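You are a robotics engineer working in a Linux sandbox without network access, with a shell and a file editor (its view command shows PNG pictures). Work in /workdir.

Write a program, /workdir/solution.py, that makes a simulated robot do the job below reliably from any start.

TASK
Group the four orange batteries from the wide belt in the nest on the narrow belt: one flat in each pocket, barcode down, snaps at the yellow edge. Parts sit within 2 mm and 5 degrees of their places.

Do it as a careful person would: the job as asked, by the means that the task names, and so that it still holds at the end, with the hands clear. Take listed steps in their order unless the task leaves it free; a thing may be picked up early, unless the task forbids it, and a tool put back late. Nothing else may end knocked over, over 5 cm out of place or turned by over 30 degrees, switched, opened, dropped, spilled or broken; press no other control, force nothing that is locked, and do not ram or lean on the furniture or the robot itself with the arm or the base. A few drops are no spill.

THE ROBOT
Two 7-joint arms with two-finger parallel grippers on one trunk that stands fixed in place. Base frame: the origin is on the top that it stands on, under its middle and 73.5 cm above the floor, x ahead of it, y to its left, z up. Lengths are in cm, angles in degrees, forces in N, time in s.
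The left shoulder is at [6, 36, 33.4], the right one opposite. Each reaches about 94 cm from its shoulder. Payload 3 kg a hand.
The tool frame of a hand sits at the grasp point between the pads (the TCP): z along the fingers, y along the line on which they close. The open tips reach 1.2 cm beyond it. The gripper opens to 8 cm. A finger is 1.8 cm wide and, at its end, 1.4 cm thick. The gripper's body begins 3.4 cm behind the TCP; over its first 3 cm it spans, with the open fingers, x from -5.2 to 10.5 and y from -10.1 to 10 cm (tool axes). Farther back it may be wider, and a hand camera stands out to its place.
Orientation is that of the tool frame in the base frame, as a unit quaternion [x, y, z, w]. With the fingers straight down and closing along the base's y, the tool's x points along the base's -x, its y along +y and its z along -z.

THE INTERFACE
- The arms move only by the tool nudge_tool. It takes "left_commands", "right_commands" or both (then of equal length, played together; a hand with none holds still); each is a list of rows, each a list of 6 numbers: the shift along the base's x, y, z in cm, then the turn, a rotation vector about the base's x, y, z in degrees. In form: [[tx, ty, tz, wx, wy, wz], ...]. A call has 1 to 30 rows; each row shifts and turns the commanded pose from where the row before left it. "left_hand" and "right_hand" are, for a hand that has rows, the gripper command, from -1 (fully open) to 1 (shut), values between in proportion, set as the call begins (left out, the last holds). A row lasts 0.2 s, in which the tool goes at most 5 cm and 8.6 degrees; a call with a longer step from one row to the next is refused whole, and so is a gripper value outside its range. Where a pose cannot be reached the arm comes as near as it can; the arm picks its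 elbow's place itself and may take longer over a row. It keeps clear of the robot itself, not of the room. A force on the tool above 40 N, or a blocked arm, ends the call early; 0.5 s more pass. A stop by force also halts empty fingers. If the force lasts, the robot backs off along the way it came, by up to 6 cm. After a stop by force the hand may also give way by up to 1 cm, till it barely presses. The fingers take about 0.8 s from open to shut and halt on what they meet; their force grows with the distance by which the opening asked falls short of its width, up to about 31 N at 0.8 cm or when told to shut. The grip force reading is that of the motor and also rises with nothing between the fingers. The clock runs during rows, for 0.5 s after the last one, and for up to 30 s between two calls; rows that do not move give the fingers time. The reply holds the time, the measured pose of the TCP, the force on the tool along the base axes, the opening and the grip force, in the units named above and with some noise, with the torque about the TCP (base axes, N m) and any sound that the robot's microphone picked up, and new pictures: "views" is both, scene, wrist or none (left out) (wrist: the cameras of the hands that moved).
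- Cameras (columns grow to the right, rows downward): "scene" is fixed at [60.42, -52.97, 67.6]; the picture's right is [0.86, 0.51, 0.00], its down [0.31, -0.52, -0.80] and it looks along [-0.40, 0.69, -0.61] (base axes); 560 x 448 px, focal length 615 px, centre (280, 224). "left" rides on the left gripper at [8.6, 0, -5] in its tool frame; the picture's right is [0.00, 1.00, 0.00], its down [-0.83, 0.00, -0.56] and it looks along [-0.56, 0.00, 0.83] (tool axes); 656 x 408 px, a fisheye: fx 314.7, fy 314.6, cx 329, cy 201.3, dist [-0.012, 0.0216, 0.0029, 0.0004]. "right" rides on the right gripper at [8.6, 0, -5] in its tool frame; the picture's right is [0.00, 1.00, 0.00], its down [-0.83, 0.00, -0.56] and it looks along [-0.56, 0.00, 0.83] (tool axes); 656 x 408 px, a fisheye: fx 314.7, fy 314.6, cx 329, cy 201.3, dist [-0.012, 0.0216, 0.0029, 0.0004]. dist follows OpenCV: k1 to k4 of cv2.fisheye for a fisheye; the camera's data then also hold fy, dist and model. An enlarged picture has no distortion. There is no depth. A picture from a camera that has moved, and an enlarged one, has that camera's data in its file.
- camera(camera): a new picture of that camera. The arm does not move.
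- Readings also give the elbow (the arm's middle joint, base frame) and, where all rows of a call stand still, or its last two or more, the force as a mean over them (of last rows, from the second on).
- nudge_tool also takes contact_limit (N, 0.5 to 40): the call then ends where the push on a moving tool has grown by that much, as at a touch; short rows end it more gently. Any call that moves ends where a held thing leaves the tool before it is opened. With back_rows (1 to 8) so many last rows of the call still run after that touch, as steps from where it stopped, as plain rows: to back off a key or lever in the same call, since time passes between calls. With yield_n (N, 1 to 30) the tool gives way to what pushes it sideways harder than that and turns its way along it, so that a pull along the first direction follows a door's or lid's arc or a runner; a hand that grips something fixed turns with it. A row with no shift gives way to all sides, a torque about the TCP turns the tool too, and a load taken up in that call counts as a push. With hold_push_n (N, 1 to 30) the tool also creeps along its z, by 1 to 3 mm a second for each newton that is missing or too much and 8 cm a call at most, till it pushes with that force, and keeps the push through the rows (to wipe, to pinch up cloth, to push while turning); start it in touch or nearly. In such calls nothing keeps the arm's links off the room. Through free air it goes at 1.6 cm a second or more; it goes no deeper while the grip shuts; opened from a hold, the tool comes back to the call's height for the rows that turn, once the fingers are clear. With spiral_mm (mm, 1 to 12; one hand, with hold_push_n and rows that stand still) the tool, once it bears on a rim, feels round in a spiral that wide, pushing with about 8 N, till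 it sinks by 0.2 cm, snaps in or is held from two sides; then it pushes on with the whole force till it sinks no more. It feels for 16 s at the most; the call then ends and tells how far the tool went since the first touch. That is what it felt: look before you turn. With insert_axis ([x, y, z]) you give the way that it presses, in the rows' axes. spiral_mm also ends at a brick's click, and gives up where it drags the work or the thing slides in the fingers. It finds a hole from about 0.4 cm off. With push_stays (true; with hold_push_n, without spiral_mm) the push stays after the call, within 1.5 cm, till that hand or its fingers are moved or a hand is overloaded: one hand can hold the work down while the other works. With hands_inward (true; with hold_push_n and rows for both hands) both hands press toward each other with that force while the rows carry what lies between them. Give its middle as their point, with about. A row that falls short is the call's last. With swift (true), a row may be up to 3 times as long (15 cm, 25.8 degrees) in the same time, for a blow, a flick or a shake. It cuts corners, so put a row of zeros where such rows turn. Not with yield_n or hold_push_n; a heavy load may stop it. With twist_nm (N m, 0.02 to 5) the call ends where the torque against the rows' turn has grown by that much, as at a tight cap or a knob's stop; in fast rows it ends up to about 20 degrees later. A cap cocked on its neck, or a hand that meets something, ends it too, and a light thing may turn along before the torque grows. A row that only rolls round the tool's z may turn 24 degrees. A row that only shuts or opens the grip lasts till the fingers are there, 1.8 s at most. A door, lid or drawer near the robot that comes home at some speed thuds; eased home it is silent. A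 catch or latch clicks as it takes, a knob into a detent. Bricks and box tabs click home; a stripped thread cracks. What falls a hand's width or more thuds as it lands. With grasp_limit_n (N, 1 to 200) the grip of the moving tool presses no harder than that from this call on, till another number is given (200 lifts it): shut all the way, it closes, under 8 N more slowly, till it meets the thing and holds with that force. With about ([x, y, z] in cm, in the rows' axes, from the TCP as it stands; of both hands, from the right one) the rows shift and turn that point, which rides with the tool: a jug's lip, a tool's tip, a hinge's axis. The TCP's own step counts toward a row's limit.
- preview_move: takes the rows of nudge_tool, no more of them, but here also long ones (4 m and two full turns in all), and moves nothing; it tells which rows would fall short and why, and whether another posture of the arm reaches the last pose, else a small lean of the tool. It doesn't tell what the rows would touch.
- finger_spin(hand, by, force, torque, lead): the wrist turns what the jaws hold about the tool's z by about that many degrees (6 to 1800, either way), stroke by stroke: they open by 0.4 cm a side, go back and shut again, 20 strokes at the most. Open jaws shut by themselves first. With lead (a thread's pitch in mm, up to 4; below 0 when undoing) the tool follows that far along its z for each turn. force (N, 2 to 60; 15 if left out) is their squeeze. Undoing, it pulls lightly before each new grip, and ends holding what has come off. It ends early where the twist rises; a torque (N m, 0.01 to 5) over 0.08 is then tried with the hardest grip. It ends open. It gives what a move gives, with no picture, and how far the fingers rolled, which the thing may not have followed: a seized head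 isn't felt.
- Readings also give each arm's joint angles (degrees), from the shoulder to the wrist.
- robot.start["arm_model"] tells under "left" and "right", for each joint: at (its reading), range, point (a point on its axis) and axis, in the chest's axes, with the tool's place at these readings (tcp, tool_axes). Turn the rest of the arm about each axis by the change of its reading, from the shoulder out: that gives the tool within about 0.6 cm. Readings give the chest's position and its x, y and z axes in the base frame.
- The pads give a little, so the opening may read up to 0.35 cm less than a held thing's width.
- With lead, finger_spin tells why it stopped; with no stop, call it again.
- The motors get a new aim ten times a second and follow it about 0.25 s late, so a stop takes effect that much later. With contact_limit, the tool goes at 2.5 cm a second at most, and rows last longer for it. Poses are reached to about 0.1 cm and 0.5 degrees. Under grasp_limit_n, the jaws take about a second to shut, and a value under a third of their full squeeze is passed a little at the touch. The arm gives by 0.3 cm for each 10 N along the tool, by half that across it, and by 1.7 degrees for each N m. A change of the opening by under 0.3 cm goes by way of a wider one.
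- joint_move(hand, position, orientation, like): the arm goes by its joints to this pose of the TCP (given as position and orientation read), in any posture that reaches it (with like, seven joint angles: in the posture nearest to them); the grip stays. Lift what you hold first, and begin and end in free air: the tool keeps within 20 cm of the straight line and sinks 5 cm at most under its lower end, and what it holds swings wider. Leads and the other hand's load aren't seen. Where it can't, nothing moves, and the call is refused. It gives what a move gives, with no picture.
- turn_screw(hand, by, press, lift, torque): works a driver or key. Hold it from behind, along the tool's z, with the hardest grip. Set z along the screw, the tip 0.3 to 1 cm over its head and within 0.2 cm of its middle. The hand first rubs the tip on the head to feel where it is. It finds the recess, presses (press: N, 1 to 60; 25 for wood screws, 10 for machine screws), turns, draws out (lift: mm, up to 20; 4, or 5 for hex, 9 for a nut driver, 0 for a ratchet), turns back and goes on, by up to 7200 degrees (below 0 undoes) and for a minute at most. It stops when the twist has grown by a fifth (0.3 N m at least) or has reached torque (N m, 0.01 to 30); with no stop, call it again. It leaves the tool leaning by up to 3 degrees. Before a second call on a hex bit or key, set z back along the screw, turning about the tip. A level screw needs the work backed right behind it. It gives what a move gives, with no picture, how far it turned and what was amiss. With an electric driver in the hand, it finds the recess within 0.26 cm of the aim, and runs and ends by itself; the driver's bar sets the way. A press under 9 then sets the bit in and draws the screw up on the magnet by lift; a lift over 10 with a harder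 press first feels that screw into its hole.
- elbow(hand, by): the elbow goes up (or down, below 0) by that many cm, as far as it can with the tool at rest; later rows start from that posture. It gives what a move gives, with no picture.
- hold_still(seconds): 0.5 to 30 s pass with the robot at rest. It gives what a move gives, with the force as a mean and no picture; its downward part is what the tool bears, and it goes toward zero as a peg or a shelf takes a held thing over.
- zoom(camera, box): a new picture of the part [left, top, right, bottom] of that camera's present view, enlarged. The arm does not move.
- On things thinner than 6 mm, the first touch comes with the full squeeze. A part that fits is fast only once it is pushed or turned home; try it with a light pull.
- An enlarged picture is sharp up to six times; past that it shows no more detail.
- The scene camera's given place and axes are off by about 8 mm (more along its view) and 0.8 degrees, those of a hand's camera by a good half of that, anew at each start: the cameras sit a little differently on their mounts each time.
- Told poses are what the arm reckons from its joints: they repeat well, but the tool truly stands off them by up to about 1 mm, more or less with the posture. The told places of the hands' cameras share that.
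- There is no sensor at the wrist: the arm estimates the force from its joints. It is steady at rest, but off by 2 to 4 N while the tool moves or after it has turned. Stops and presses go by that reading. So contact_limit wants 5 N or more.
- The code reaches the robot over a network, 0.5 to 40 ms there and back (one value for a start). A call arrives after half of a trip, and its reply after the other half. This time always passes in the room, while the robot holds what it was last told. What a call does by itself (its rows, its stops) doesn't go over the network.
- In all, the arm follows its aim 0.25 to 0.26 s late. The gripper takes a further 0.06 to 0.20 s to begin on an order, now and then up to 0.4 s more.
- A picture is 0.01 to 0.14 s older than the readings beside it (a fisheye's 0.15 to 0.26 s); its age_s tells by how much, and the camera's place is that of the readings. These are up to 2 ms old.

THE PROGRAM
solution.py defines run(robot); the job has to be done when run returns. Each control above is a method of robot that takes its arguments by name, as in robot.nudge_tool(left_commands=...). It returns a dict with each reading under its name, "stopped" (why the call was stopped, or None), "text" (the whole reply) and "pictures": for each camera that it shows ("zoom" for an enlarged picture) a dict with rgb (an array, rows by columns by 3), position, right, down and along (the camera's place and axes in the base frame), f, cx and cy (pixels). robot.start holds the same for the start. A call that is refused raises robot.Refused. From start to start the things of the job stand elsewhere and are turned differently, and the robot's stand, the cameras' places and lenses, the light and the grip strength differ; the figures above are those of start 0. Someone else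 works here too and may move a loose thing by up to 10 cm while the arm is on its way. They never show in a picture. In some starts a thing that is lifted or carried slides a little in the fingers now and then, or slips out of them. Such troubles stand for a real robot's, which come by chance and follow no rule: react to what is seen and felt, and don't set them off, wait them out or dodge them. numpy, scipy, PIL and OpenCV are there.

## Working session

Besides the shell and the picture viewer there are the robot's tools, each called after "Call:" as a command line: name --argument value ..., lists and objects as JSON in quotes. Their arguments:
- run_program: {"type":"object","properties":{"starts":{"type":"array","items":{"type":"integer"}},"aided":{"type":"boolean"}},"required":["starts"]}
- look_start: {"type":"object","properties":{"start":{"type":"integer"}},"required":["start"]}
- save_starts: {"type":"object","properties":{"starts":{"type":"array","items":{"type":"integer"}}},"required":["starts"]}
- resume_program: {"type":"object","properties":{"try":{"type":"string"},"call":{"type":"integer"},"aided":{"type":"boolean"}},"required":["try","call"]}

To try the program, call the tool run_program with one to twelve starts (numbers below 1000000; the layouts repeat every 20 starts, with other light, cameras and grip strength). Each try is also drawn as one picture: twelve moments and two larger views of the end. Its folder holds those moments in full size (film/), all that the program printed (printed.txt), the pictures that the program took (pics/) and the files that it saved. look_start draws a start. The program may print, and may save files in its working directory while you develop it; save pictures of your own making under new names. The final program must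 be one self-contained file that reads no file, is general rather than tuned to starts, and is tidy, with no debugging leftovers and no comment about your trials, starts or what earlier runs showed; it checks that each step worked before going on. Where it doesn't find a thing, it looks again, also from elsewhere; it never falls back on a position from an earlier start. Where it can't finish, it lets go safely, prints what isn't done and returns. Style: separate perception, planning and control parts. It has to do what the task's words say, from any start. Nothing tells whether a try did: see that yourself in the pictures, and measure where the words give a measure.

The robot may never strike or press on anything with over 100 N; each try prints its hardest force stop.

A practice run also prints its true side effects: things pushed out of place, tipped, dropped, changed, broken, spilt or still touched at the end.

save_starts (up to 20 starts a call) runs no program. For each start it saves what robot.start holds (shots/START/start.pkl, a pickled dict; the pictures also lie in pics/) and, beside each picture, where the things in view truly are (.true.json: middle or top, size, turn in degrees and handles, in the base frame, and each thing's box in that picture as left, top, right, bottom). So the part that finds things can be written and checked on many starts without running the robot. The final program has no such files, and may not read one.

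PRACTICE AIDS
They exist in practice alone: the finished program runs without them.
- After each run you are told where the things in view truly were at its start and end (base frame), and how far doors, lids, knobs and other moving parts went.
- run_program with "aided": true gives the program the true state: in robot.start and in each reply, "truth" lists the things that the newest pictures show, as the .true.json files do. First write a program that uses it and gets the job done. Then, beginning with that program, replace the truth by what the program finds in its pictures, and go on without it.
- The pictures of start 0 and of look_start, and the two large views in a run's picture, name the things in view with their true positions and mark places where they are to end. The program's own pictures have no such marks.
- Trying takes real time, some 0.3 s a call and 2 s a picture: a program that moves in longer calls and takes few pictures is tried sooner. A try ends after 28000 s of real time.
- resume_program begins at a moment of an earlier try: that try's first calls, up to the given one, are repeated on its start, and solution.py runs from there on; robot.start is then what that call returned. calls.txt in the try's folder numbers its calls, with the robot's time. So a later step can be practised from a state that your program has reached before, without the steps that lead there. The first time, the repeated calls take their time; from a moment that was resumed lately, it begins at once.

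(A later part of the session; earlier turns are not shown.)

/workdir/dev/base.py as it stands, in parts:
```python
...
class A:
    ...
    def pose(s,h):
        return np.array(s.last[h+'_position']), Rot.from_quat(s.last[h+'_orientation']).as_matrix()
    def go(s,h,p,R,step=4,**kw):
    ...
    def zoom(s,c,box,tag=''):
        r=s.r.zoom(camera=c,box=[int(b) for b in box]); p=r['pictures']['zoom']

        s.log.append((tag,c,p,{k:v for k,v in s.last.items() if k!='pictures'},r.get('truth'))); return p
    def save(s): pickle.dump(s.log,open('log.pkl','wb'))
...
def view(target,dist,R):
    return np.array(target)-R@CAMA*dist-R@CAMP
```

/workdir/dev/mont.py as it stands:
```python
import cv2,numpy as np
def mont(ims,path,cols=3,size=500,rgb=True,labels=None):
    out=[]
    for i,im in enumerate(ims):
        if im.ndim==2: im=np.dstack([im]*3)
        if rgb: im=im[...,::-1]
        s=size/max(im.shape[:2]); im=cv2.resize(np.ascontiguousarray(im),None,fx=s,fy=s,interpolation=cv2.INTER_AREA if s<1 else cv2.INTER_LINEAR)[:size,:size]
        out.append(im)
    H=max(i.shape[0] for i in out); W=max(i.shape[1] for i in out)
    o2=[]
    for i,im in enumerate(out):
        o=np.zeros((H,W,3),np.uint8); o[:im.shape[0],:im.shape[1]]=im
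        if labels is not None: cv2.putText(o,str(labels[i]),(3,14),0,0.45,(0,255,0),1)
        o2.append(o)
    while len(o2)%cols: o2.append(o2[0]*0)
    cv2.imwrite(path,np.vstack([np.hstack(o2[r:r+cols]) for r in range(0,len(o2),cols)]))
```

Call:
run_program --starts '[2]' --aided true

```text
start 2: the program ran to its end; ended at 15 s after 17 calls; force stops 0; side effects: none; picture: runs/005_start2/film.png
truly, at the start (base frame, cm): rechargeable battery middle [25.2, -19.2, 0.9], turned -157.0 degrees; rechargeable battery middle [25.2, 31.5, 0.9], turned -174.0 degrees; rechargeable battery middle [24.9, 51.6, 0.9], turned 38.0 degrees; rechargeable battery middle [24.4, 40.4, 0.9], turned 88.0 degrees; grouping nest middle [53.8, 9.5, 0.9], turned 90.0 degrees; block battery middle [61.3, 3.2, 0.9], turned 91.0 degrees; block battery middle [61.3, 0.4, 0.9], turned 90.0 degrees; block battery middle [61.2, 6.0, 0.9], turned 90.0 degrees; block battery middle [61.1, -2.4, 0.9], turned 90.0 degrees; block battery middle [61.4, 13.2, 0.9], turned 91.0 degrees; block battery middle [61.5, -9.6, 0.9], turned 90.0 degrees; block battery middle [61.2, 16.0, 0.9], turned 91.0 degrees; block battery middle [37.9, -3.0, 0.9], turned 84.0 degrees; block battery middle [61.4, -12.4, 0.9], turned 90.0 degrees; block battery middle [37.5, -5.8, 0.9], turned 84.0 degrees; block battery middle [61.3, 18.8, 0.9], turned 92.0 degrees
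truly, at the end (base frame, cm): rechargeable battery middle [25.2, -19.2, 0.9], turned -157.0 degrees; rechargeable battery middle [25.2, 31.5, 0.9], turned -174.0 degrees; rechargeable battery middle [24.9, 51.6, 0.9], turned 38.0 degrees; rechargeable battery middle [24.4, 40.4, 0.9], turned 88.0 degrees; block battery middle [34.8, -23.9, 0.9], turned 90.0 degrees; block battery middle [34.7, -26.7, 0.9], turned 90.0 degrees; block battery middle [34.8, -21.1, 0.9], turned 90.0 degrees; block battery middle [34.7, -18.3, 0.9], turned 90.0 degrees; block battery middle [37.0, -11.3, 0.9], turned 84.0 degrees; block battery middle [61.2, -18.0, 0.9], turned 89.0 degrees; block battery middle [37.3, -8.6, 0.9], turned 85.0 degrees; block battery middle [61.5, -15.2, 0.9], turned 90.0 degrees; block battery middle [61.4, -12.4, 0.9], turned 90.0 degrees; block battery middle [37.5, -5.8, 0.9], turned 84.0 degrees; block battery middle [61.5, -9.6, 0.9], turned 90.0 degrees; block battery middle [37.9, -3.0, 0.9], turned 84.0 degrees
[25.2, 31.5] left -84 left hand would fall short: row 1, 2, 3 (row 1: joint 2, 4 at its end (1 is at the shoulder); short by 24.4 cm and 39.0 degrees; no clear posture reaches the last pose from here; it does with the tool turned by [-2.0, 15.0, 0.0] degrees about the base axes)
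[25.2, 31.5] right -84 right hand would fall short: row 1, 2, 3 (row 1: the arm would meet the other arm; short by 7.8 cm and 16.0 degrees; no clear posture reaches the last pose from here; it does with the tool turned by [-2.0, 15.0, 0.0] degrees about the base axes)
[24.9, 51.6] left -52 left hand would fall short: row 2, 3 (row 2: joint 2, 4 at its end (1 is at the shoulder); short by 11.1 cm and 0.0 degrees; another posture of the arm reaches the last pose)
[24.9, 51.6] right -52 right hand would fall short: row 1, 2, 3 (row 1: the arm would meet the other arm; short by 16.8 cm and 15.0 degrees; no clear posture reaches the last pose from here)
[24.4, 40.4] left -2 left hand would fall short: row 1, 2, 3 (row 1: joint 2, 4 at its end (1 is at the shoulder); short by 15.7 cm and 1.0 degrees; no clear posture reaches the last pose from here; it does with the tool turned by [-10.0, 11.0, 0.0] degrees about the base axes)
[24.4, 40.4] right -2 right hand would fall short: row 1, 2, 3 (row 1: the arm would meet the other arm; short by 6.1 cm and 0.0 degrees; no clear posture reaches the last pose from here; it does with the tool turned by [22.0, 20.0, 0.0] degrees about the base axes)
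go right [ 50 -10  30] err [-0.01  0.02  0.01] [ 0.16 -0.51  0.08] None [1.6, -0.4, 0.5] 8.02 [20.4, -5.7, -4.1, 139.9, 77.1, 58.1, -126.6]
go right [ 30 -10  45] err [-0.04 -0.02 -0.1 ] [-0.2   0.45 -0.3 ] None [1.5, -0.4, -0.6] 8.02 [22.1, -57.1, 4.0, 162.0, 66.8, 62.6, -91.4]
go right [ 50 -10  30] err [0.12 0.   0.11] [-0.05  0.51  0.29] None [1.4, -0.6, -0.9] 8.02 [27.8, 23.2, -8.8, 93.7, 26.0, 109.1, -154.0]
go right [ 45 -25  30] err [0.04 0.1  0.1 ] [-0.06  0.2  -0.15] None [0.5, -0.2, 0.6] 8.02 [-20.0, -30.0, 49.9, 149.8, 153.4, -8.0, -120.0]
go right [ 45 -25  30] err [-0.05 -0.11 -0.08] [-1.8  -2.38 37.73] None [-1.3, 0.0, 1.1] 8.02 [-55.7, -35.7, 85.2, 133.3, 163.6, -32.6, -95.4]
```

```bash
cd /workdir/dev; python3 -c "
import pickle
from mont import mont
L=pickle.load(open('../runs/005_start2/log.pkl','rb'))
mont([l[2]['rgb'] for l in L],'/workdir/pics/room.png',2,656)
"
```

```text
(no output)
```

View /workdir/pics/room.png

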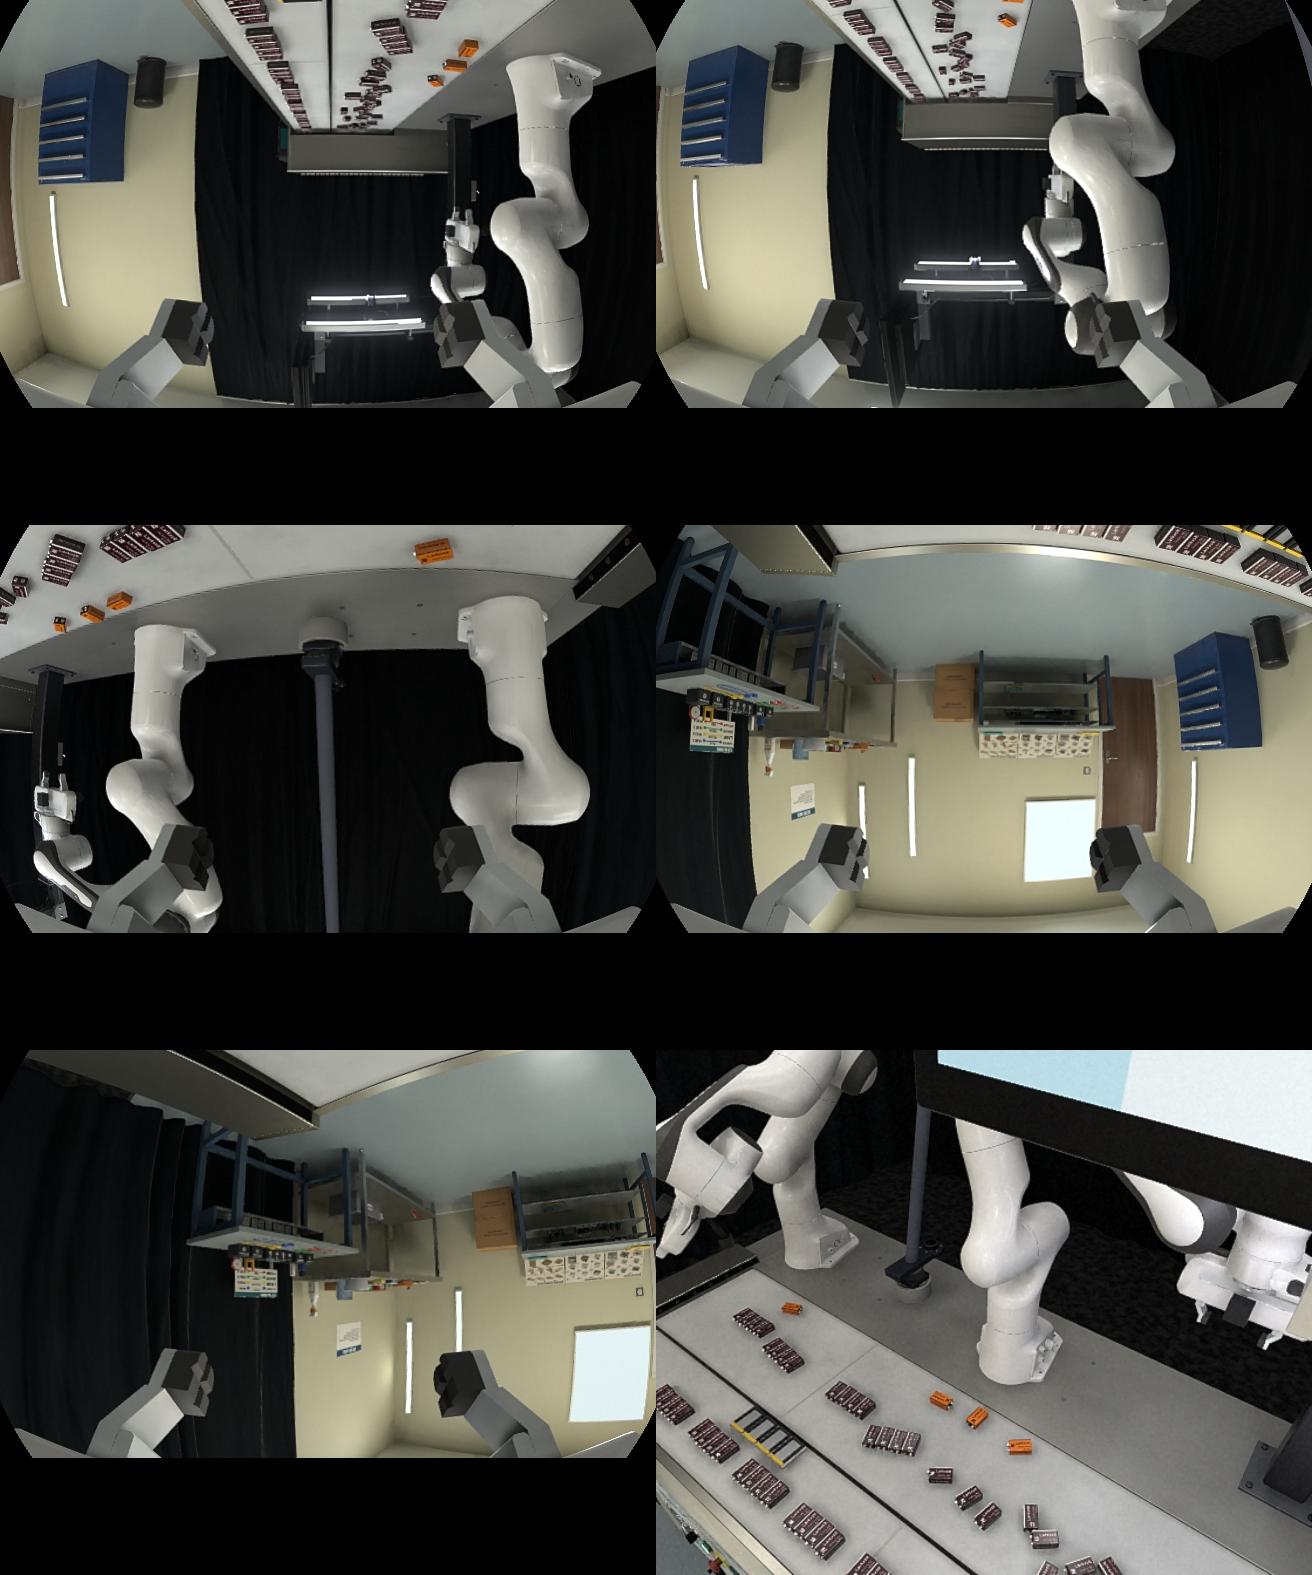

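```bash
cd /workdir/dev; cat > meas.py <<'EOF'
import pickle,numpy as np,cv2
from scipy.spatial.transform import Rotation as Rot
from scipy.optimize import least_squares
from scipy.ndimage import map_coordinates,gaussian_filter1d
from mont import mont
L=pickle.load(open('../runs/004_start0/log.pkl','rb'))
V=[l for l in L if l[0]=='nest']
def cam(p,m):
    R=np.column_stack([p['right'],p['down'],p['along']]); R=Rot.from_matrix(R).as_matrix()
    return p['position']+R@m[:3], R@Rot.from_rotvec(m[3:6],degrees=True).as_matrix()
def proj(p,m,X):
    c,R=cam(p,m); q=(X-c)@R
    return q[:,:2]/q[:,2:]*p['f']+[p['cx'],p['cy']]
names='zf hw xb xf pitch t zt ch cz ty zy cy tb'.split()
g0=np.array([0.8,1.375,-2.45,2.2,4.2,0.5,1.8,0.17,0.3,0.7,1.15,0.05,0.5])
def bars(g):
    zf,hw,xb,xf,pitch,t,zt,ch,cz,ty,zy,cy,tb=g
    def prof(a,b,top,c,h): return np.array([[a,zf],[a,top-h],[a+c,top],[b-c,top],[b,top-h],[b,zf]])
    out=[]
    for k in range(4):
        y=(k-1.5)*pitch
        for a,b in [(y-hw-t,y-hw),(y+hw,y+hw+t)]:
            out.append((0,np.linspace(-1.5,1.7,10),prof(a,b,zt,ch,cz),'dark'))
        out.append((1,y+np.linspace(-.7,.7,6),prof(xb-tb,xb,zt,ch,cz),'dark'))
        out.append((1,y+np.linspace(-.9,.9,6),prof(xf,xf+ty,zy,cy,cy*1.7),'yellow'))
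    return out
def pts(p,m,n,g):
    c,_=cam(p,m); Rn=Rot.from_euler('z',n[3],degrees=True).as_matrix(); cl=Rn.T@(c-n[:3])
    P=[];T=[];I=[];K=[]
    for ax,s,pr,kind in bars(g):
        o=1-ax; ang=(pr[:,0]-cl[o])/(cl[2]-pr[:,1])
        for i,sg in ((ang.argmin(),1),(ang.argmax(),-1)):
            X=np.zeros((len(s),3)); X[:,ax]=s; X[:,o]=pr[i,0]; X[:,2]=pr[i,1]
            P.append(X); T+= [np.eye(3)[ax]]*len(s); I+=[np.eye(3)[o]*sg]*len(s); K+=[kind]*len(s)
    return np.vstack(P)@Rn.T+n[:3],np.array(T)@Rn.T,np.array(I)@Rn.T,np.array(K)
def match(p,m,n,g,rng):
    P,T,I,K=pts(p,m,n,g); u=proj(p,m,P); t=proj(p,m,P+.01*T)-u; t/=np.linalg.norm(t,axis=1)[:,None]
    nn=np.c_[-t[:,1],t[:,0]]; nn*=np.sign(((proj(p,m,P+.01*I)-u)*nn).sum(1))[:,None]
    im=cv2.GaussianBlur(p['rgb'].astype(np.float32),(0,0),0.8)
    r=int(rng*p['f']/24)+2; s=np.arange(-r,r+1); q=u[:,None]+nn[:,None]*s[None,:,None]
    a=map_coordinates(-im[...,0],[q[...,1],q[...,0]],order=1); b=map_coordinates(im[...,0]-im[...,2],[q[...,1],q[...,0]],order=1)
    b=map_coordinates(-im[...,2],[q[...,1],q[...,0]],order=1)
    pr=np.where((K=='dark')[:,None],a,b); d=np.gradient(pr,axis=1); j=d[:,1:-1].argmax(1)+1; k=np.arange(len(j))
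    off=s[j]+0.5*(d[k,j-1]-d[k,j+1])/np.minimum(d[k,j-1]-2*d[k,j]+d[k,j+1],-1e-6)
    ok=(d[k,j]>10)&(q.min((1,2))>1)&(q.max((1,2))<654)&(j>1)&(j<2*r-1)
    return u+nn*off[:,None],nn,ok
if __name__=='__main__':
  x=np.r_[np.zeros(6),53.8,-.5,0,0,g0,np.zeros(8*6)]
  def un(x,i): return x[:6]+x[23+(i//2)*6:29+(i//2)*6],x[6:10],x[10:23]
  for rng,sg in [(.45,.001),(.25,.001),(.15,.05),(.08,.3),(.05,.3),(.04,.3)]:
    M=[match(v[2],*un(x,i),rng) for i,v in enumerate(V)]
    def f(x):
        r=[((proj(v[2],un(x,i)[0],pts(v[2],*un(x,i))[0])-M[i][0])*M[i][1]).sum(1)[M[i][2]] for i,v in enumerate(V)]
        return np.concatenate(r+[(x[10:23]-g0)/sg,[x[8]*100,(x[6]-53.8)*100],(x[23:].reshape(-1,6)/[.02,.02,.02,.03,.03,.03]).ravel()])
    s=least_squares(f,x,loss='soft_l1',f_scale=1,max_nfev=10); x=s.x
    print(rng,np.median(abs(s.fun)),np.round(x[:10],3),dict(zip(names,np.round(x[10:23],3).tolist())))
  print(np.round(x[23:].reshape(-1,6),3)); np.save('m0.npy',x)
  ims=[]
  for i in (0,3,5,9,12,13):
    im=V[i][2]['rgb'].copy()
    for u,ok in zip(proj(V[i][2],un(x,i)[0],pts(V[i][2],*un(x,i))[0]),M[i][2]): cv2.circle(im,tuple(np.round(u*8).astype(int)),10,(0,255,0) if ok else (255,0,0),-1,cv2.LINE_AA,3)
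    ims.append(im)
  mont(ims,'../pics/fit.png',3,560)
EOF
time python3 meas.py
```

```text
0.45 0.2798512899518304 [-3.9000e-02 -8.0000e-03 -1.0700e-01 -1.7000e-02 -3.9000e-02  2.4000e-02
  5.3763e+01 -4.6700e-01 -1.9000e-02  3.1000e-02] {'zf': 0.854, 'hw': 1.373, 'xb': -2.456, 'xf': 2.202, 'pitch': 4.213, 't': 0.486, 'zt': 1.693, 'ch': 0.234, 'cz': 0.337, 'ty': 0.728, 'zy': 1.15, 'cy': 0.05, 'tb': 0.479}
0.25 0.23983835450120658 [-3.9000e-02 -8.0000e-03 -9.0000e-02 -4.7000e-02 -5.0000e-02  2.3000e-02
  5.3767e+01 -4.6500e-01  1.2000e-02  3.4000e-02] {'zf': 0.857, 'hw': 1.368, 'xb': -2.449, 'xf': 2.198, 'pitch': 4.204, 't': 0.487, 'zt': 1.651, 'ch': 0.224, 'cz': 0.302, 'ty': 0.727, 'zy': 1.15, 'cy': 0.05, 'tb': 0.477}
0.15 0.1914305557648326 [-3.0000e-02 -4.0000e-02 -1.0300e-01 -1.7000e-01 -7.8000e-02  1.6000e-02
  5.3798e+01 -4.6900e-01  4.0000e-03  3.9000e-02] {'zf': 0.935, 'hw': 1.363, 'xb': -2.472, 'xf': 2.16, 'pitch': 4.198, 't': 0.491, 'zt': 1.667, 'ch': 0.246, 'cz': 0.267, 'ty': 0.729, 'zy': 1.167, 'cy': 0.011, 'tb': 0.472}
0.08 0.1853852234365437 [-2.90e-02 -4.50e-02 -1.11e-01 -2.17e-01 -8.00e-02  1.50e-02  5.38e+01
 -4.69e-01  3.00e-03  4.00e-02] {'zf': 0.981, 'hw': 1.361, 'xb': -2.473, 'xf': 2.153, 'pitch': 4.192, 't': 0.492, 'zt': 1.682, 'ch': 0.321, 'cz': 0.242, 'ty': 0.729, 'zy': 1.192, 'cy': -0.0, 'tb': 0.471}
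0.05 0.18539050655600509 [-3.10e-02 -8.00e-03 -1.95e-01 -2.30e-01 -8.20e-02  1.50e-02  5.38e+01
 -4.72e-01  1.00e-03  4.00e-02] {'zf': 1.119, 'hw': 1.359, 'xb': -2.462, 'xf': 2.155, 'pitch': 4.185, 't': 0.491, 'zt': 1.788, 'ch': 0.347, 'cz': 0.212, 'ty': 0.727, 'zy': 1.329, 'cy': -0.0, 'tb': 0.471}
0.04 0.18512931368044905 [-3.10e-02 -8.00e-03 -1.96e-01 -2.29e-01 -8.20e-02  1.50e-02  5.38e+01
 -4.72e-01  1.00e-03  4.00e-02] {'zf': 1.119, 'hw': 1.359, 'xb': -2.462, 'xf': 2.156, 'pitch': 4.185, 't': 0.491, 'zt': 1.787, 'ch': 0.348, 'cz': 0.212, 'ty': 0.727, 'zy': 1.33, 'cy': 0.0, 'tb': 0.471}
[[ 0.004  0.006 -0.008 -0.006  0.004 -0.002]
 [ 0.009 -0.005 -0.024 -0.005  0.006 -0.   ]
 [-0.008  0.006 -0.007 -0.011 -0.017  0.001]
 [-0.005  0.001 -0.014 -0.006  0.001  0.002]
 [-0.003 -0.007  0.009  0.032 -0.005 -0.   ]
 [ 0.004  0.005  0.02   0.002  0.004  0.003]
 [ 0.008 -0.009  0.009  0.01   0.012 -0.006]
 [-0.008  0.002  0.01  -0.003 -0.007  0.001]]
real	0m25.044s
user	0m27.469s
sys	0m0.280s
```

View /workdir/pics/fit.png

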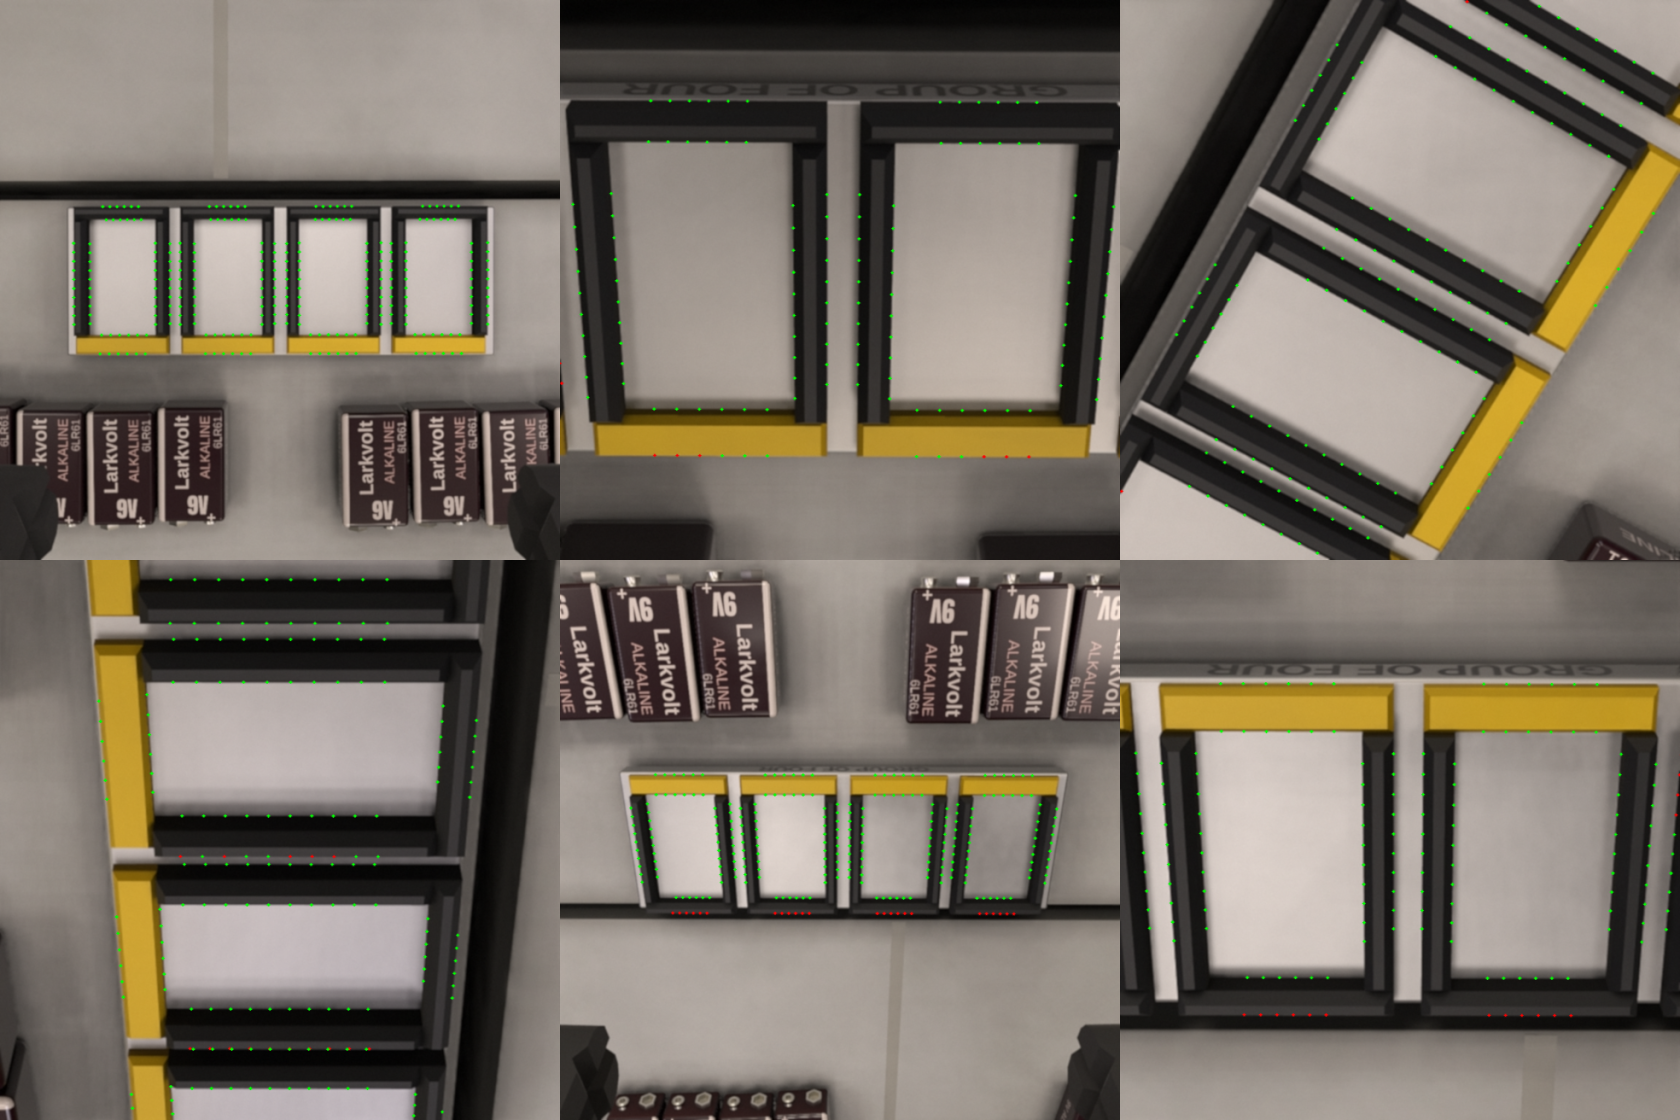

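```bash
cd /workdir; cat > dev/kin.py <<'EOF'
class Kinematics:
    def __init__(self, start, side):
        model = start["arm_model"][side]
        chest, axes = np.array(start["chest position"]), np.array(start["chest axes"])
        self.at = np.radians(model["at"])
        self.low, self.high = np.radians(model["range"]).T
        self.points = chest + np.array(model["point"]) @ axes
        self.axes = np.array(model["axis"]) @ axes
        self.tcp = chest + np.array(model["tcp"]) @ axes
        self.tool = Rot.from_matrix((np.array(model["tool_axes"]) @ axes).T).as_matrix()
        self.shoulder = self.points[0]

    def forward(self, q):
        turns = Rot.from_rotvec(self.axes * (q - self.at)[:, None]).as_matrix()
        R, t, points, axes = np.eye(3), np.zeros(3), [], []
        for turn, point, axis in zip(turns, self.points, self.axes):
            points.append(R @ point + t)
            axes.append(R @ axis)
            t = t + R @ (point - turn @ point)
            R = R @ turn
        tcp = R @ self.tcp + t
        return tcp, R @ self.tool, np.vstack([np.cross(axes, tcp - points).T, np.transpose(axes)])

    def solve(self, p, R, seed, margin=4.0):
        low, high = self.low + np.radians(margin), self.high - np.radians(margin)
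        q = np.clip(seed, low, high)
        scale = np.array([1, 1, 1, 25, 25, 25])
        for _ in range(80):
            tcp, tool, J = self.forward(q)
            e = scale * np.r_[p - tcp, Rot.from_matrix(R @ tool.T).as_rotvec()]
            if np.linalg.norm(e) < 0.03:
                return q
            ease = np.array([1, 1, 0.3, 1, 0.6, 1, 1.5])
            for _ in range(2):
                A = scale[:, None] * J * ease
                step = ease * (A.T @ np.linalg.solve(A @ A.T + 0.5 * np.eye(6), e))
                ease = np.where(((q <= low) & (step < 0)) | ((q >= high) & (step > 0)), 0, ease)
            q = np.clip(q + step * min(1, 0.3 / np.abs(step).max()), low, high)
        return None

    def posture(self, p, R):
        d = p - self.shoulder
        for swivel in (0, 35, -35):
            az = np.arctan2(d[1], d[0]) * np.sign(self.axes[0][2])
            q = np.radians([-swivel, 20, swivel, 120, 0, 40, 0]) + np.r_[az, np.zeros(6)]
            _, tool, J = self.forward(q)
            roll = Rot.from_matrix(R @ tool.T).as_rotvec() @ J[3:, 6]
            mid = (self.low[6] + self.high[6]) / 2
            q[6] = (roll - mid + np.pi) % (2 * np.pi) - np.pi + mid
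            q = self.solve(p, R, q)
            if q is not None:
                return q
        return None
EOF
cat dev/base.py dev/kin.py > solution.py; cat >> solution.py <<'EOF'
import time
def grip(w): return 1-w/4.0
def bats(t): return [x for x in t if 'rechar' in x['name']]
def show(a,tag): print(tag,[(x['centre'],x['yaw'],x['tilt']) for x in bats(a.log[-1][4])])
def run(robot):
    a=A(robot); K={h:Kinematics(robot.start,h) for h in('left','right')}
    def jm(h,p,R):
        p=np.array(p,float); q=K[h].posture(p,R); t=time.time()
        try:
            a.last=robot.joint_move(hand=h,position=p.tolist(),orientation=Rot.from_matrix(R).as_quat().tolist(),like=np.degrees(q).tolist())
        except robot.Refused as e:
            print('REFUSED',h,p,e); return False
        print('jm',h,np.round(p,1),np.round(np.degrees(q)),a.last[h+'_joint angles'],np.round(a.pose(h)[0]-p,2),a.last['clock'],round(time.time()-t,1)); return True
    park={'left':[56,46,30],'right':[56,-46,30]}
    jm('left',park['left'],tool())
    R=tool(0,34); jm('right',view([42,-10,0],38,R),R); a.cam('right','survey'); show(a,'survey')
    a.cam('scene','scene')
    jm('right',view([54,2,0],30,R),R); a.zoom('right',[179,51,479,351],'nest')
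    nest=np.array([x for l in a.log for x in l[4] if 'nest' in x['name']][0]['centre'])
    B=bats(a.log[0][4]); cur='right'; seen=set()
    for k,b in enumerate(sorted(B,key=lambda b:b['centre'][1])):
        c=np.array(b['centre']); h=min(K,key=lambda h:abs(np.linalg.norm((c-K[h].shoulder)[:2])-50))
        if h!=cur: jm(cur,park[cur],tool()); cur=h
        sg=1 if h=='right' else -1
        if h not in seen:
            seen.add(h)
            for y,p in [(0,20),(170*sg,10),(85*sg,10)]:
                R=tool(y,p); jm(h,view(nest,22,R),R); a.zoom(h,[189,61,469,341],'nest')
        for it in range(3):
            c=np.array(b['centre']); yaw=b['yaw']+270; flip=0
            q=K[h].posture(np.r_[c[:2],2],tool(yaw))
            if q is None or not -190<np.degrees(q[6])<100: flip=180
            R=tool(yaw+flip)
            if not jm(h,[*c[:2],11],R): break
            a.cam(h,'hover'); show(a,'hover')
            b2=min(bats(a.log[-1][4]),key=lambda x:np.linalg.norm(x['centre']-c))
            if np.linalg.norm(b2['centre']-c)<0.3: break
            print('MOVED',c,b2); b=b2
        if np.linalg.norm(a.pose(h)[0][:2]-c[:2])>1: continue
        a.zoom(h,[264,111,394,241],'bat')
        c[:2]-=0.16*np.array([np.cos(np.radians(yaw)),np.sin(np.radians(yaw))])
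        a.go(h,[*c[:2],4.5],R,**{h+'_hand':grip(4.2)})
        a.go(h,[*c[:2],2.1],R,step=.5,contact_limit=8)
        a.last=robot.nudge_tool(**{h+'_commands':[[0]*6],h+'_hand':1})
        a.zoom(h,[249,208,409,388],'held'); show(a,'grasped')
        a.go(h,[*c[:2],5],R,step=1)
        tgt=nest+[-0.16,(k-1.5)*4.2,0]
        j7=a.last[h+'_joint angles'][6]; j7b=np.degrees(K[h].posture(np.r_[tgt[:2],5],tool(flip))[6])
        dy=(-yaw+180)%360-180; dy=min([dy,dy+360,dy-360],key=lambda d:abs(d+sg*(j7b-j7)))
        for f in (.5,1):
            r=a.go(h,[*(c+f*(tgt-c))[:2],5],tool(yaw+flip+f*dy),step=3)
            if r['stopped']: print('STOP',r['text'][:400]); break
        a.zoom(h,[179,148,479,388],'over'); show(a,'over')
        if a.last[h+'_width']<2:
            print('LOST'); a.go(h,a.pose(h)[0]+[0,0,10],a.pose(h)[1],**{h+'_hand':-1}); a.cam(h,'lost'); show(a,'lost'); continue
        R=tool(flip)
        a.go(h,[*tgt[:2],4.2],R)
        r=a.go(h,[*tgt[:2],2.7],R,step=.15,contact_limit=8)
        a.zoom(h,[179,148,479,388],'in'); show(a,'in')
        a.last=robot.nudge_tool(**{h+'_commands':[[0]*6],h+'_hand':grip(2.95)}); print('opened',a.last[h+'_width'],a.last[h+'_contact_force'],a.last[h+'_position'])
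        a.go(h,[*tgt[:2],12],R,step=1.5); a.zoom(h,[179,58,479,298],'done'); show(a,'done')
    a.save()
EOF
```

```text
(no output)
```

Call:
run_program --starts '[0,1]' --aided true

```text
start 0: the program ran to its end; ended at 108 s after 84 calls; force stops 0; side effects: none; picture: runs/006_start0/film.png
truly, at the start (base frame, cm): rechargeable battery middle [28.6, 4.2, 0.9], turned -166.0 degrees; rechargeable battery middle [20.5, 14.2, 0.9], turned -152.0 degrees; rechargeable battery middle [26.0, -4.2, 0.9], turned -147.0 degrees; rechargeable battery middle [26.9, 11.3, 0.9], turned -24.0 degrees; block battery middle [39.5, 33.1, 0.9], turned 35.0 degrees; block battery middle [61.3, -9.6, 0.9], turned 90.0 degrees; block battery middle [61.1, -12.4, 0.9], turned 90.0 degrees; block battery middle [61.3, -6.8, 0.9], turned 91.0 degrees; block battery middle [61.2, -4.0, 0.9], turned 90.0 degrees; block battery middle [37.7, 24.0, 0.9], turned 114.0 degrees; block battery middle [38.9, 21.5, 0.9], turned 115.0 degrees; block battery middle [39.9, 18.8, 0.9], turned 113.0 degrees; block battery middle [61.5, -19.6, 0.9], turned 90.0 degrees; block battery middle [61.3, 26.9, 0.9], turned 90.0 degrees; block battery middle [40.0, 40.4, 0.9], turned 72.0 degrees; block battery middle [61.0, 34.3, 0.9], turned 91.0 degrees
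truly, at the end (base frame, cm): rechargeable battery middle [53.8, -2.7, 2.0], turned 90.0 degrees; rechargeable battery middle [28.2, 14.1, 0.9], turned -168.0 degrees; rechargeable battery middle [53.9, -6.9, 2.0], turned 90.0 degrees; rechargeable battery middle [53.9, 1.5, 2.0], turned 90.0 degrees; grouping nest middle [53.8, -0.6, 0.9], turned 90.0 degrees; block battery middle [61.2, 6.0, 0.9], turned 91.0 degrees; block battery middle [61.4, 3.2, 0.9], turned 91.0 degrees; block battery middle [61.3, 8.8, 0.9], turned 92.0 degrees; block battery middle [61.2, 11.6, 0.9], turned 91.0 degrees; block battery middle [61.2, -4.0, 0.9], turned 90.0 degrees; block battery middle [61.3, -6.8, 0.9], turned 91.0 degrees; block battery middle [61.4, 18.5, 0.9], turned 91.0 degrees; block battery middle [41.2, 16.4, 0.9], turned 114.0 degrees; block battery middle [37.2, 7.0, 0.9], turned 93.0 degrees; block battery middle [37.2, 4.2, 0.9], turned 93.0 degrees; block battery middle [37.4, 1.4, 0.9], turned 94.0 degrees
 14.2, 0.9], -152.0, 0), ([53.9, -6.9, 2.0], 90.0, 0), ([53.8, 1.7, 3.8], 89.0, 0)]
go right [53.64  1.6   4.2 ] err [0.   0.   0.01] [ 0.    0.11 -0.23] None [3.5, 2.0, 0.8] 2.53 [79.4, 48.0, -42.1, 110.0, 48.6, 41.8, 8.2]
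go right [53.64  1.6   2.7 ] err [ 0.03 -0.06  0.48] [ 0.23 -0.11  0.11] stopped in row 11 (right hand): the force on the tool changed by as much as was asked; the commanded pose now lies on the row's line, as far along as the tool got [-0.1, -0.2, 0.7] 2.53 [78.5, 48.9, -40.9, 109.7, 49.4, 40.6, 7.4]
in [([53.9, -2.6, 2.0], 91.0, 0), ([20.5, 14.2, 0.9], -152.0, 0), ([53.9, -6.9, 2.0], 90.0, 0), ([53.9, 1.5, 2.0], 90.0, 0)]
opened 2.94 [-0.3, -0.2, -0.6] [53.67, 1.54, 3.18]
go right [53.64  1.6  12.  ] err [-0.13 -0.05 -0.01] [ 0.23 -0.11  0.11] None [-0.2, -0.6, -1.6] 2.94 [84.9, 39.6, -49.4, 112.8, 41.6, 46.9, 11.7]
done [([53.8, -2.7, 2.0], 90.0, 0), ([20.5, 14.2, 0.9], -152.0, 0), ([53.9, -6.9, 2.0], 90.0, 0), ([53.9, 1.5, 2.0], 90.0, 0)]
jm right [20.5 14.2 11. ] [ 74.  18.   0. 133.   0.  29. -44.] [74.4, 17.5, -0.4, 133.0, 0.5, 29.5, -44.5] [-0.07  0.05  0.01] 97.6 1.9
hover [([53.8, -2.7, 2.0], 90.0, 0), ([20.5, 14.2, 0.9], -152.0, 0), ([53.9, -6.9, 2.0], 90.0, 0), ([53.9, 1.5, 2.0], 90.0, 0)]
go right [20.58 14.06  4.5 ] err [ 0.06 -0.02  0.06] [ 0.12  0.2  -0.01] None [-2.6, -1.4, 0.2] 4.23 [73.4, 26.7, 0.2, 131.8, 0.1, 21.5, -44.4]
go right [20.58 14.06  2.1 ] err [ 0.03 -0.08 -0.09] [-0.41 -0.02 -0.01] None [-0.3, -0.4, -0.2] 4.23 [73.7, 30.6, 0.0, 130.6, -0.6, 19.2, -43.7]
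grasped [([53.8, -2.7, 2.0], 90.0, 0), ([28.2, 14.1, 0.9], -168.0, 0), ([53.9, -6.9, 2.0], 90.0, 0), ([53.9, 1.5, 2.0], 90.0, 0)]
go right [20.58 14.06  5.  ] err [-0.02  0.02  0.08] [ 0.39 -0.24 -0.1 ] None [-1.3, -0.1, -2.1] 0.0 [73.5, 25.8, 0.2, 132.2, -0.9, 21.6, -43.4]
go right [37.11  9.93  5.  ] err [ 0.06 -0.02 -0.05] [ 0.09  0.31 -0.02] None [-0.4, 0.6, -0.7] 0.0 [69.1, 30.4, -12.1, 124.6, 14.5, 26.4, -13.5]
go right [53.64  5.8   5.  ] err [-0.09  0.09  0.04] [-0.11  0.23 -0.34] None [1.8, 0.5, -1.1] 0.0 [64.7, 42.3, -24.2, 105.9, 26.9, 37.9, 24.7]
over [([53.8, -2.7, 2.0], 90.0, 0), ([28.2, 14.1, 0.9], -168.0, 0), ([53.9, -6.9, 2.0], 90.0, 0), ([53.9, 1.5, 2.0], 90.0, 0)]
LOST
go right [53.55  5.89 15.04] err [ 0.03 -0.05  0.03] [ 0.11 -0.11  0.23] None [2.2, 0.4, -1.2] 7.79 [67.8, 31.0, -28.7, 107.7, 20.1, 46.3, 28.6]
lost [([53.8, -2.7, 2.0], 90.0, 0), ([28.2, 14.1, 0.9], -168.0, 0), ([53.9, -6.9, 2.0], 90.0, 0), ([53.9, 1.5, 2.0], 90.0, 0)]

start 1: the program ran to its end; ended at 104 s after 86 calls; force stops 0; side effects: none; picture: runs/006_start1/film.png
truly, at the start (base frame, cm): rechargeable battery middle [36.8, 1.1, 0.9], turned 146.0 degrees; rechargeable battery middle [36.8, -20.4, 0.9], turned -101.0 degrees; rechargeable battery middle [31.1, 13.8, 0.9], turned 15.0 degrees; rechargeable battery middle [40.2, 12.7, 0.9], turned -30.0 degrees; block battery middle [51.2, 26.4, 0.9], turned 114.0 degrees; block battery middle [49.9, 28.9, 0.9], turned 113.0 degrees; block battery middle [48.9, 31.5, 0.9], turned 115.0 degrees; block battery middle [47.7, 34.0, 0.9], turned 114.0 degrees; block battery middle [71.3, 31.3, 0.9], turned 91.0 degrees; block battery middle [71.4, 28.5, 0.9], turned 91.0 degrees; block battery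 middle [71.2, 34.1, 0.9], turned 91.0 degrees; block battery middle [47.1, 19.8, 0.9], turned 93.0 degrees; block battery middle [49.5, 43.1, 0.9], turned 35.0 degrees; block battery middle [71.3, 36.9, 0.9], turned 90.0 degrees; block battery middle [71.2, 21.6, 0.9], turned 91.0 degrees; block battery middle [47.2, 17.0, 0.9], turned 93.0 degrees
truly, at the end (base frame, cm): rechargeable battery middle [63.9, 7.4, 2.0], turned 90.0 degrees; rechargeable battery middle [35.2, -11.0, 0.9], turned -108.0 degrees; rechargeable battery middle [63.8, 15.8, 2.0], turned 90.0 degrees; rechargeable battery middle [63.8, 11.5, 2.0], turned 90.0 degrees; grouping nest middle [63.8, 9.5, 0.9], turned 90.0 degrees; block battery middle [71.2, 16.0, 0.9], turned 91.0 degrees; block battery middle [71.4, 13.2, 0.9], turned 91.0 degrees; block battery middle [71.3, 18.8, 0.9], turned 92.0 degrees; block battery middle [71.2, 21.6, 0.9], turned 91.0 degrees; block battery middle [71.2, 6.0, 0.9], turned 90.0 degrees; block battery middle [71.3, 3.2, 0.9], turned 91.0 degrees; block battery middle [71.4, 28.5, 0.9], turned 91.0 degrees; block battery middle [51.2, 26.4, 0.9], turned 114.0 degrees; block battery middle [47.2, 17.0, 0.9], turned 93.0 degrees; block battery middle [47.2, 14.2, 0.9], turned 93.0 degrees; block battery middle [47.4, 11.4, 0.9], turned 94.0 degrees
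-0.05 -0.01 -0.07] [0. 0. 0.] None [-1.0, 0.0, -0.4] 2.94 [46.8, 32.5, -25.1, 109.9, 20.0, 41.9, 10.1]
done [([63.9, 7.4, 2.0], 90.0, 0), ([35.2, -11.0, 0.9], -108.0, 0), ([31.1, 13.8, 0.9], 15.0, 0), ([63.9, 11.6, 2.0], 90.0, 0)]
jm left [56. 46. 30.] [-11.  -4.   0. 129.   0.  56. -11.] [-3.4, -4.5, -7.9, 128.7, -0.5, 55.6, -11.0] [-0.03  0.03  0.03] 86.7 2.4
jm right [31.1 13.8 11. ] [ 63.  22.  -0. 126.   0.  32. -42.] [61.3, 21.8, 1.9, 125.7, -1.2, 32.6, -40.8] [-0.02  0.03  0.02] 89.4 3.2
hover [([63.9, 7.4, 2.0], 90.0, 0), ([35.2, -11.0, 0.9], -108.0, 0), ([31.1, 13.8, 0.9], 15.0, 0), ([63.9, 11.6, 2.0], 90.0, 0)]
go right [31.06 13.95  4.5 ] err [-0.01 -0.    0.01] [0.07 0.09 0.37] None [0.4, -1.0, -4.8] 4.23 [61.0, 30.6, 2.1, 124.1, -2.3, 25.3, -40.4]
go right [31.06 13.95  2.1 ] err [-0.02 -0.08 -0.02] [ 0.16  0.02 -0.21] None [-0.9, -0.1, 1.1] 4.23 [61.1, 34.0, 1.9, 123.2, -2.6, 22.7, -39.7]
grasped [([63.9, 7.4, 2.0], 90.0, 0), ([35.2, -11.0, 0.9], -108.0, 0), ([31.1, 13.8, 0.9], 15.0, 0), ([63.9, 11.6, 2.0], 90.0, 0)]
go right [31.06 13.95  5.  ] err [-0.04 -0.06 -0.02] [ 0.16  0.02 -0.21] None [-1.1, 0.9, -1.6] 2.55 [60.7, 29.9, 2.4, 124.4, -2.6, 25.6, -39.7]
go right [47.35 14.88  5.  ] err [-0.04 -0.03 -0.03] [-0.07 -0.22  0.05] None [-2.2, 0.2, -1.3] 2.55 [43.3, 42.0, 8.1, 101.5, -9.3, 37.2, -85.7]
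go right [63.64 15.8   5.  ] err [0.08 0.01 0.01] [0.23 0.11 0.34] None [-1.3, -1.3, -1.3] 2.55 [33.2, 65.4, 15.0, 58.4, -15.8, 58.0, -132.2]
over [([63.9, 7.4, 2.0], 90.0, 0), ([35.2, -11.0, 0.9], -108.0, 0), ([63.8, 15.8, 3.8], 90.0, 0), ([63.9, 11.6, 2.0], 90.0, 0)]
go right [63.64 15.8   4.2 ] err [0.03 0.08 0.08] [-0.11 -0.23 -0.23] None [-2.6, -2.2, 0.0] 2.55 [33.5, 66.2, 14.6, 58.0, -16.1, 57.5, -131.5]
go right [63.64 15.8   2.7 ] err [ 0.03 -0.01  0.51] [-0.11 -0.11 -0.23] stopped in row 11 (right hand): the force on the tool changed by as much as was asked; the commanded pose now lies on the row's line, as far along as the tool got [1.7, 2.0, 2.6] 2.55 [33.6, 67.4, 14.5, 57.3, -16.2, 57.0, -131.5]
in [([63.9, 7.4, 2.0], 90.0, 0), ([35.2, -11.0, 0.9], -108.0, 0), ([63.8, 15.8, 2.0], 90.0, 0), ([63.9, 11.6, 2.0], 90.0, 0)]
opened 2.94 [2.0, 2.4, 1.0] [63.67, 15.78, 3.19]
go right [63.64 15.8  12.  ] err [-0.07 -0.06 -0.04] [0.   0.23 0.34] None [1.1, 2.6, -0.2] 2.94 [32.1, 58.1, 16.4, 61.3, -15.4, 62.7, -132.1]
done [([63.9, 7.4, 2.0], 90.0, 0), ([35.2, -11.0, 0.9], -108.0, 0), ([63.8, 15.8, 2.0], 90.0, 0), ([63.8, 11.5, 2.0], 90.0, 0)]
```

```bash
cd /workdir/runs; for s in 0 1; do grep -E "^(in|opened|done|REF|STOP|MOVED)|2.7 \]" 006_start$s/printed.txt | sed 's/the force on the tool.*got//' | cut -c1-170; done; cd ../dev; python3 -c "
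import pickle
from mont import mont
L=pickle.load(open('../runs/006_start0/log.pkl','rb'))+pickle.load(open('../runs/006_start1/log.pkl','rb'))
mont([l[2]['rgb'] for l in L if l[0] in('in',)][1:]+[l[2]['rgb'] for l in L if l[0] in('over',)][-1:]+[l[2]['rgb'] for l in L if l[0] in('done',)][-2:],'/workdir/pics/held0.png',4,440)
"
```

```text
go left [53.64 -6.8   2.7 ] err [0.06 0.04 0.43] [0.11 0.11 0.  ] stopped in row 10 (left hand):  [0.5, -0.1, 0.3] 2.53 [78.2, 52.3, -39.3, 101.6, 46.3, 43.8, 14.4]
in [([28.6, 4.2, 0.9], -166.0, 0), ([20.5, 14.2, 0.9], -152.0, 0), ([53.9, -6.8, 2.0], 90.0, 0), ([26.9, 11.3, 0.9], -24.0, 0)]
opened 2.94 [0.5, 0.2, -0.5] [53.7, -6.76, 3.12]
done [([28.6, 4.2, 0.9], -166.0, 0), ([20.5, 14.2, 0.9], -152.0, 0), ([53.9, -6.8, 2.0], 90.0, 0), ([26.9, 11.3, 0.9], -24.0, 0)]
go right [53.64 -2.6   2.7 ] err [ 0.01 -0.01  0.45] [-0.11  0.    0.11] stopped in row 11 (right hand):  [-1.6, 2.8, -0.8] 2.53 [55.1, 37.1, -18.7, 117.6, 23.6, 28.8, 18
in [([53.9, -2.6, 2.0], 91.0, 0), ([20.5, 14.2, 0.9], -152.0, 0), ([53.9, -6.8, 2.0], 90.0, 0), ([26.9, 11.3, 0.9], -24.0, 0)]
opened 2.94 [0.2, 0.3, -1.0] [53.65, -2.62, 3.14]
done [([53.9, -2.6, 2.0], 91.0, 0), ([20.5, 14.2, 0.9], -152.0, 0), ([53.9, -6.9, 2.0], 90.0, 0), ([26.9, 11.3, 0.9], -24.0, 0)]
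go right [53.64  1.6   2.7 ] err [ 0.03 -0.06  0.48] [ 0.23 -0.11  0.11] stopped in row 11 (right hand):  [-0.1, -0.2, 0.7] 2.53 [78.5, 48.9, -40.9, 109.7, 49.4, 40.6, 7.
in [([53.9, -2.6, 2.0], 91.0, 0), ([20.5, 14.2, 0.9], -152.0, 0), ([53.9, -6.9, 2.0], 90.0, 0), ([53.9, 1.5, 2.0], 90.0, 0)]
opened 2.94 [-0.3, -0.2, -0.6] [53.67, 1.54, 3.18]
done [([53.8, -2.7, 2.0], 90.0, 0), ([20.5, 14.2, 0.9], -152.0, 0), ([53.9, -6.9, 2.0], 90.0, 0), ([53.9, 1.5, 2.0], 90.0, 0)]
go right [63.64  7.4   2.7 ] err [ 0.06 -0.03  0.48] [-0.23 -0.11  0.11] stopped in row 11 (right hand):  [-0.3, 0.0, -1.4] 2.55 [45.1, 54.7, -10.2, 80.7, 11.4, 45.5, 30.
in [([63.9, 7.4, 2.0], 90.0, 0), ([35.2, -11.0, 0.9], -108.0, 0), ([31.1, 13.8, 0.9], 15.0, 0), ([40.2, 12.7, 0.9], -30.0, 0)]
opened 2.94 [-0.8, -0.1, -2.7] [63.7, 7.29, 3.17]
done [([63.9, 7.4, 2.0], 90.0, 0), ([35.2, -11.0, 0.9], -108.0, 0), ([31.1, 13.8, 0.9], 15.0, 0), ([40.2, 12.7, 0.9], -30.0, 0)]
go left [63.64 11.6   2.7 ] err [ 0.03 -0.01  0.46] [-0.11  0.    0.11] stopped in row 11 (left hand):  [-0.5, -0.7, 1.2] 2.55 [43.8, 42.9, -21.0, 107.3, 25.7, 34.4, 6.6]
in [([63.9, 7.4, 2.0], 90.0, 0), ([35.2, -11.0, 0.9], -108.0, 0), ([31.1, 13.8, 0.9], 15.0, 0), ([63.9, 11.6, 2.0], 90.0, 0)]
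opened 2.94 [-0.4, -0.4, 0.8] [63.67, 11.59, 3.15]
done [([63.9, 7.4, 2.0], 90.0, 0), ([35.2, -11.0, 0.9], -108.0, 0), ([31.1, 13.8, 0.9], 15.0, 0), ([63.9, 11.6, 2.0], 90.0, 0)]
go right [63.64 15.8   2.7 ] err [ 0.03 -0.01  0.51] [-0.11 -0.11 -0.23] stopped in row 11 (right hand):  [1.7, 2.0, 2.6] 2.55 [33.6, 67.4, 14.5, 57.3, -16.2, 57.0, -131.
in [([63.9, 7.4, 2.0], 90.0, 0), ([35.2, -11.0, 0.9], -108.0, 0), ([63.8, 15.8, 2.0], 90.0, 0), ([63.9, 11.6, 2.0], 90.0, 0)]
opened 2.94 [2.0, 2.4, 1.0] [63.67, 15.78, 3.19]
done [([63.9, 7.4, 2.0], 90.0, 0), ([35.2, -11.0, 0.9], -108.0, 0), ([63.8, 15.8, 2.0], 90.0, 0), ([63.8, 11.5, 2.0], 90.0, 0)]
```

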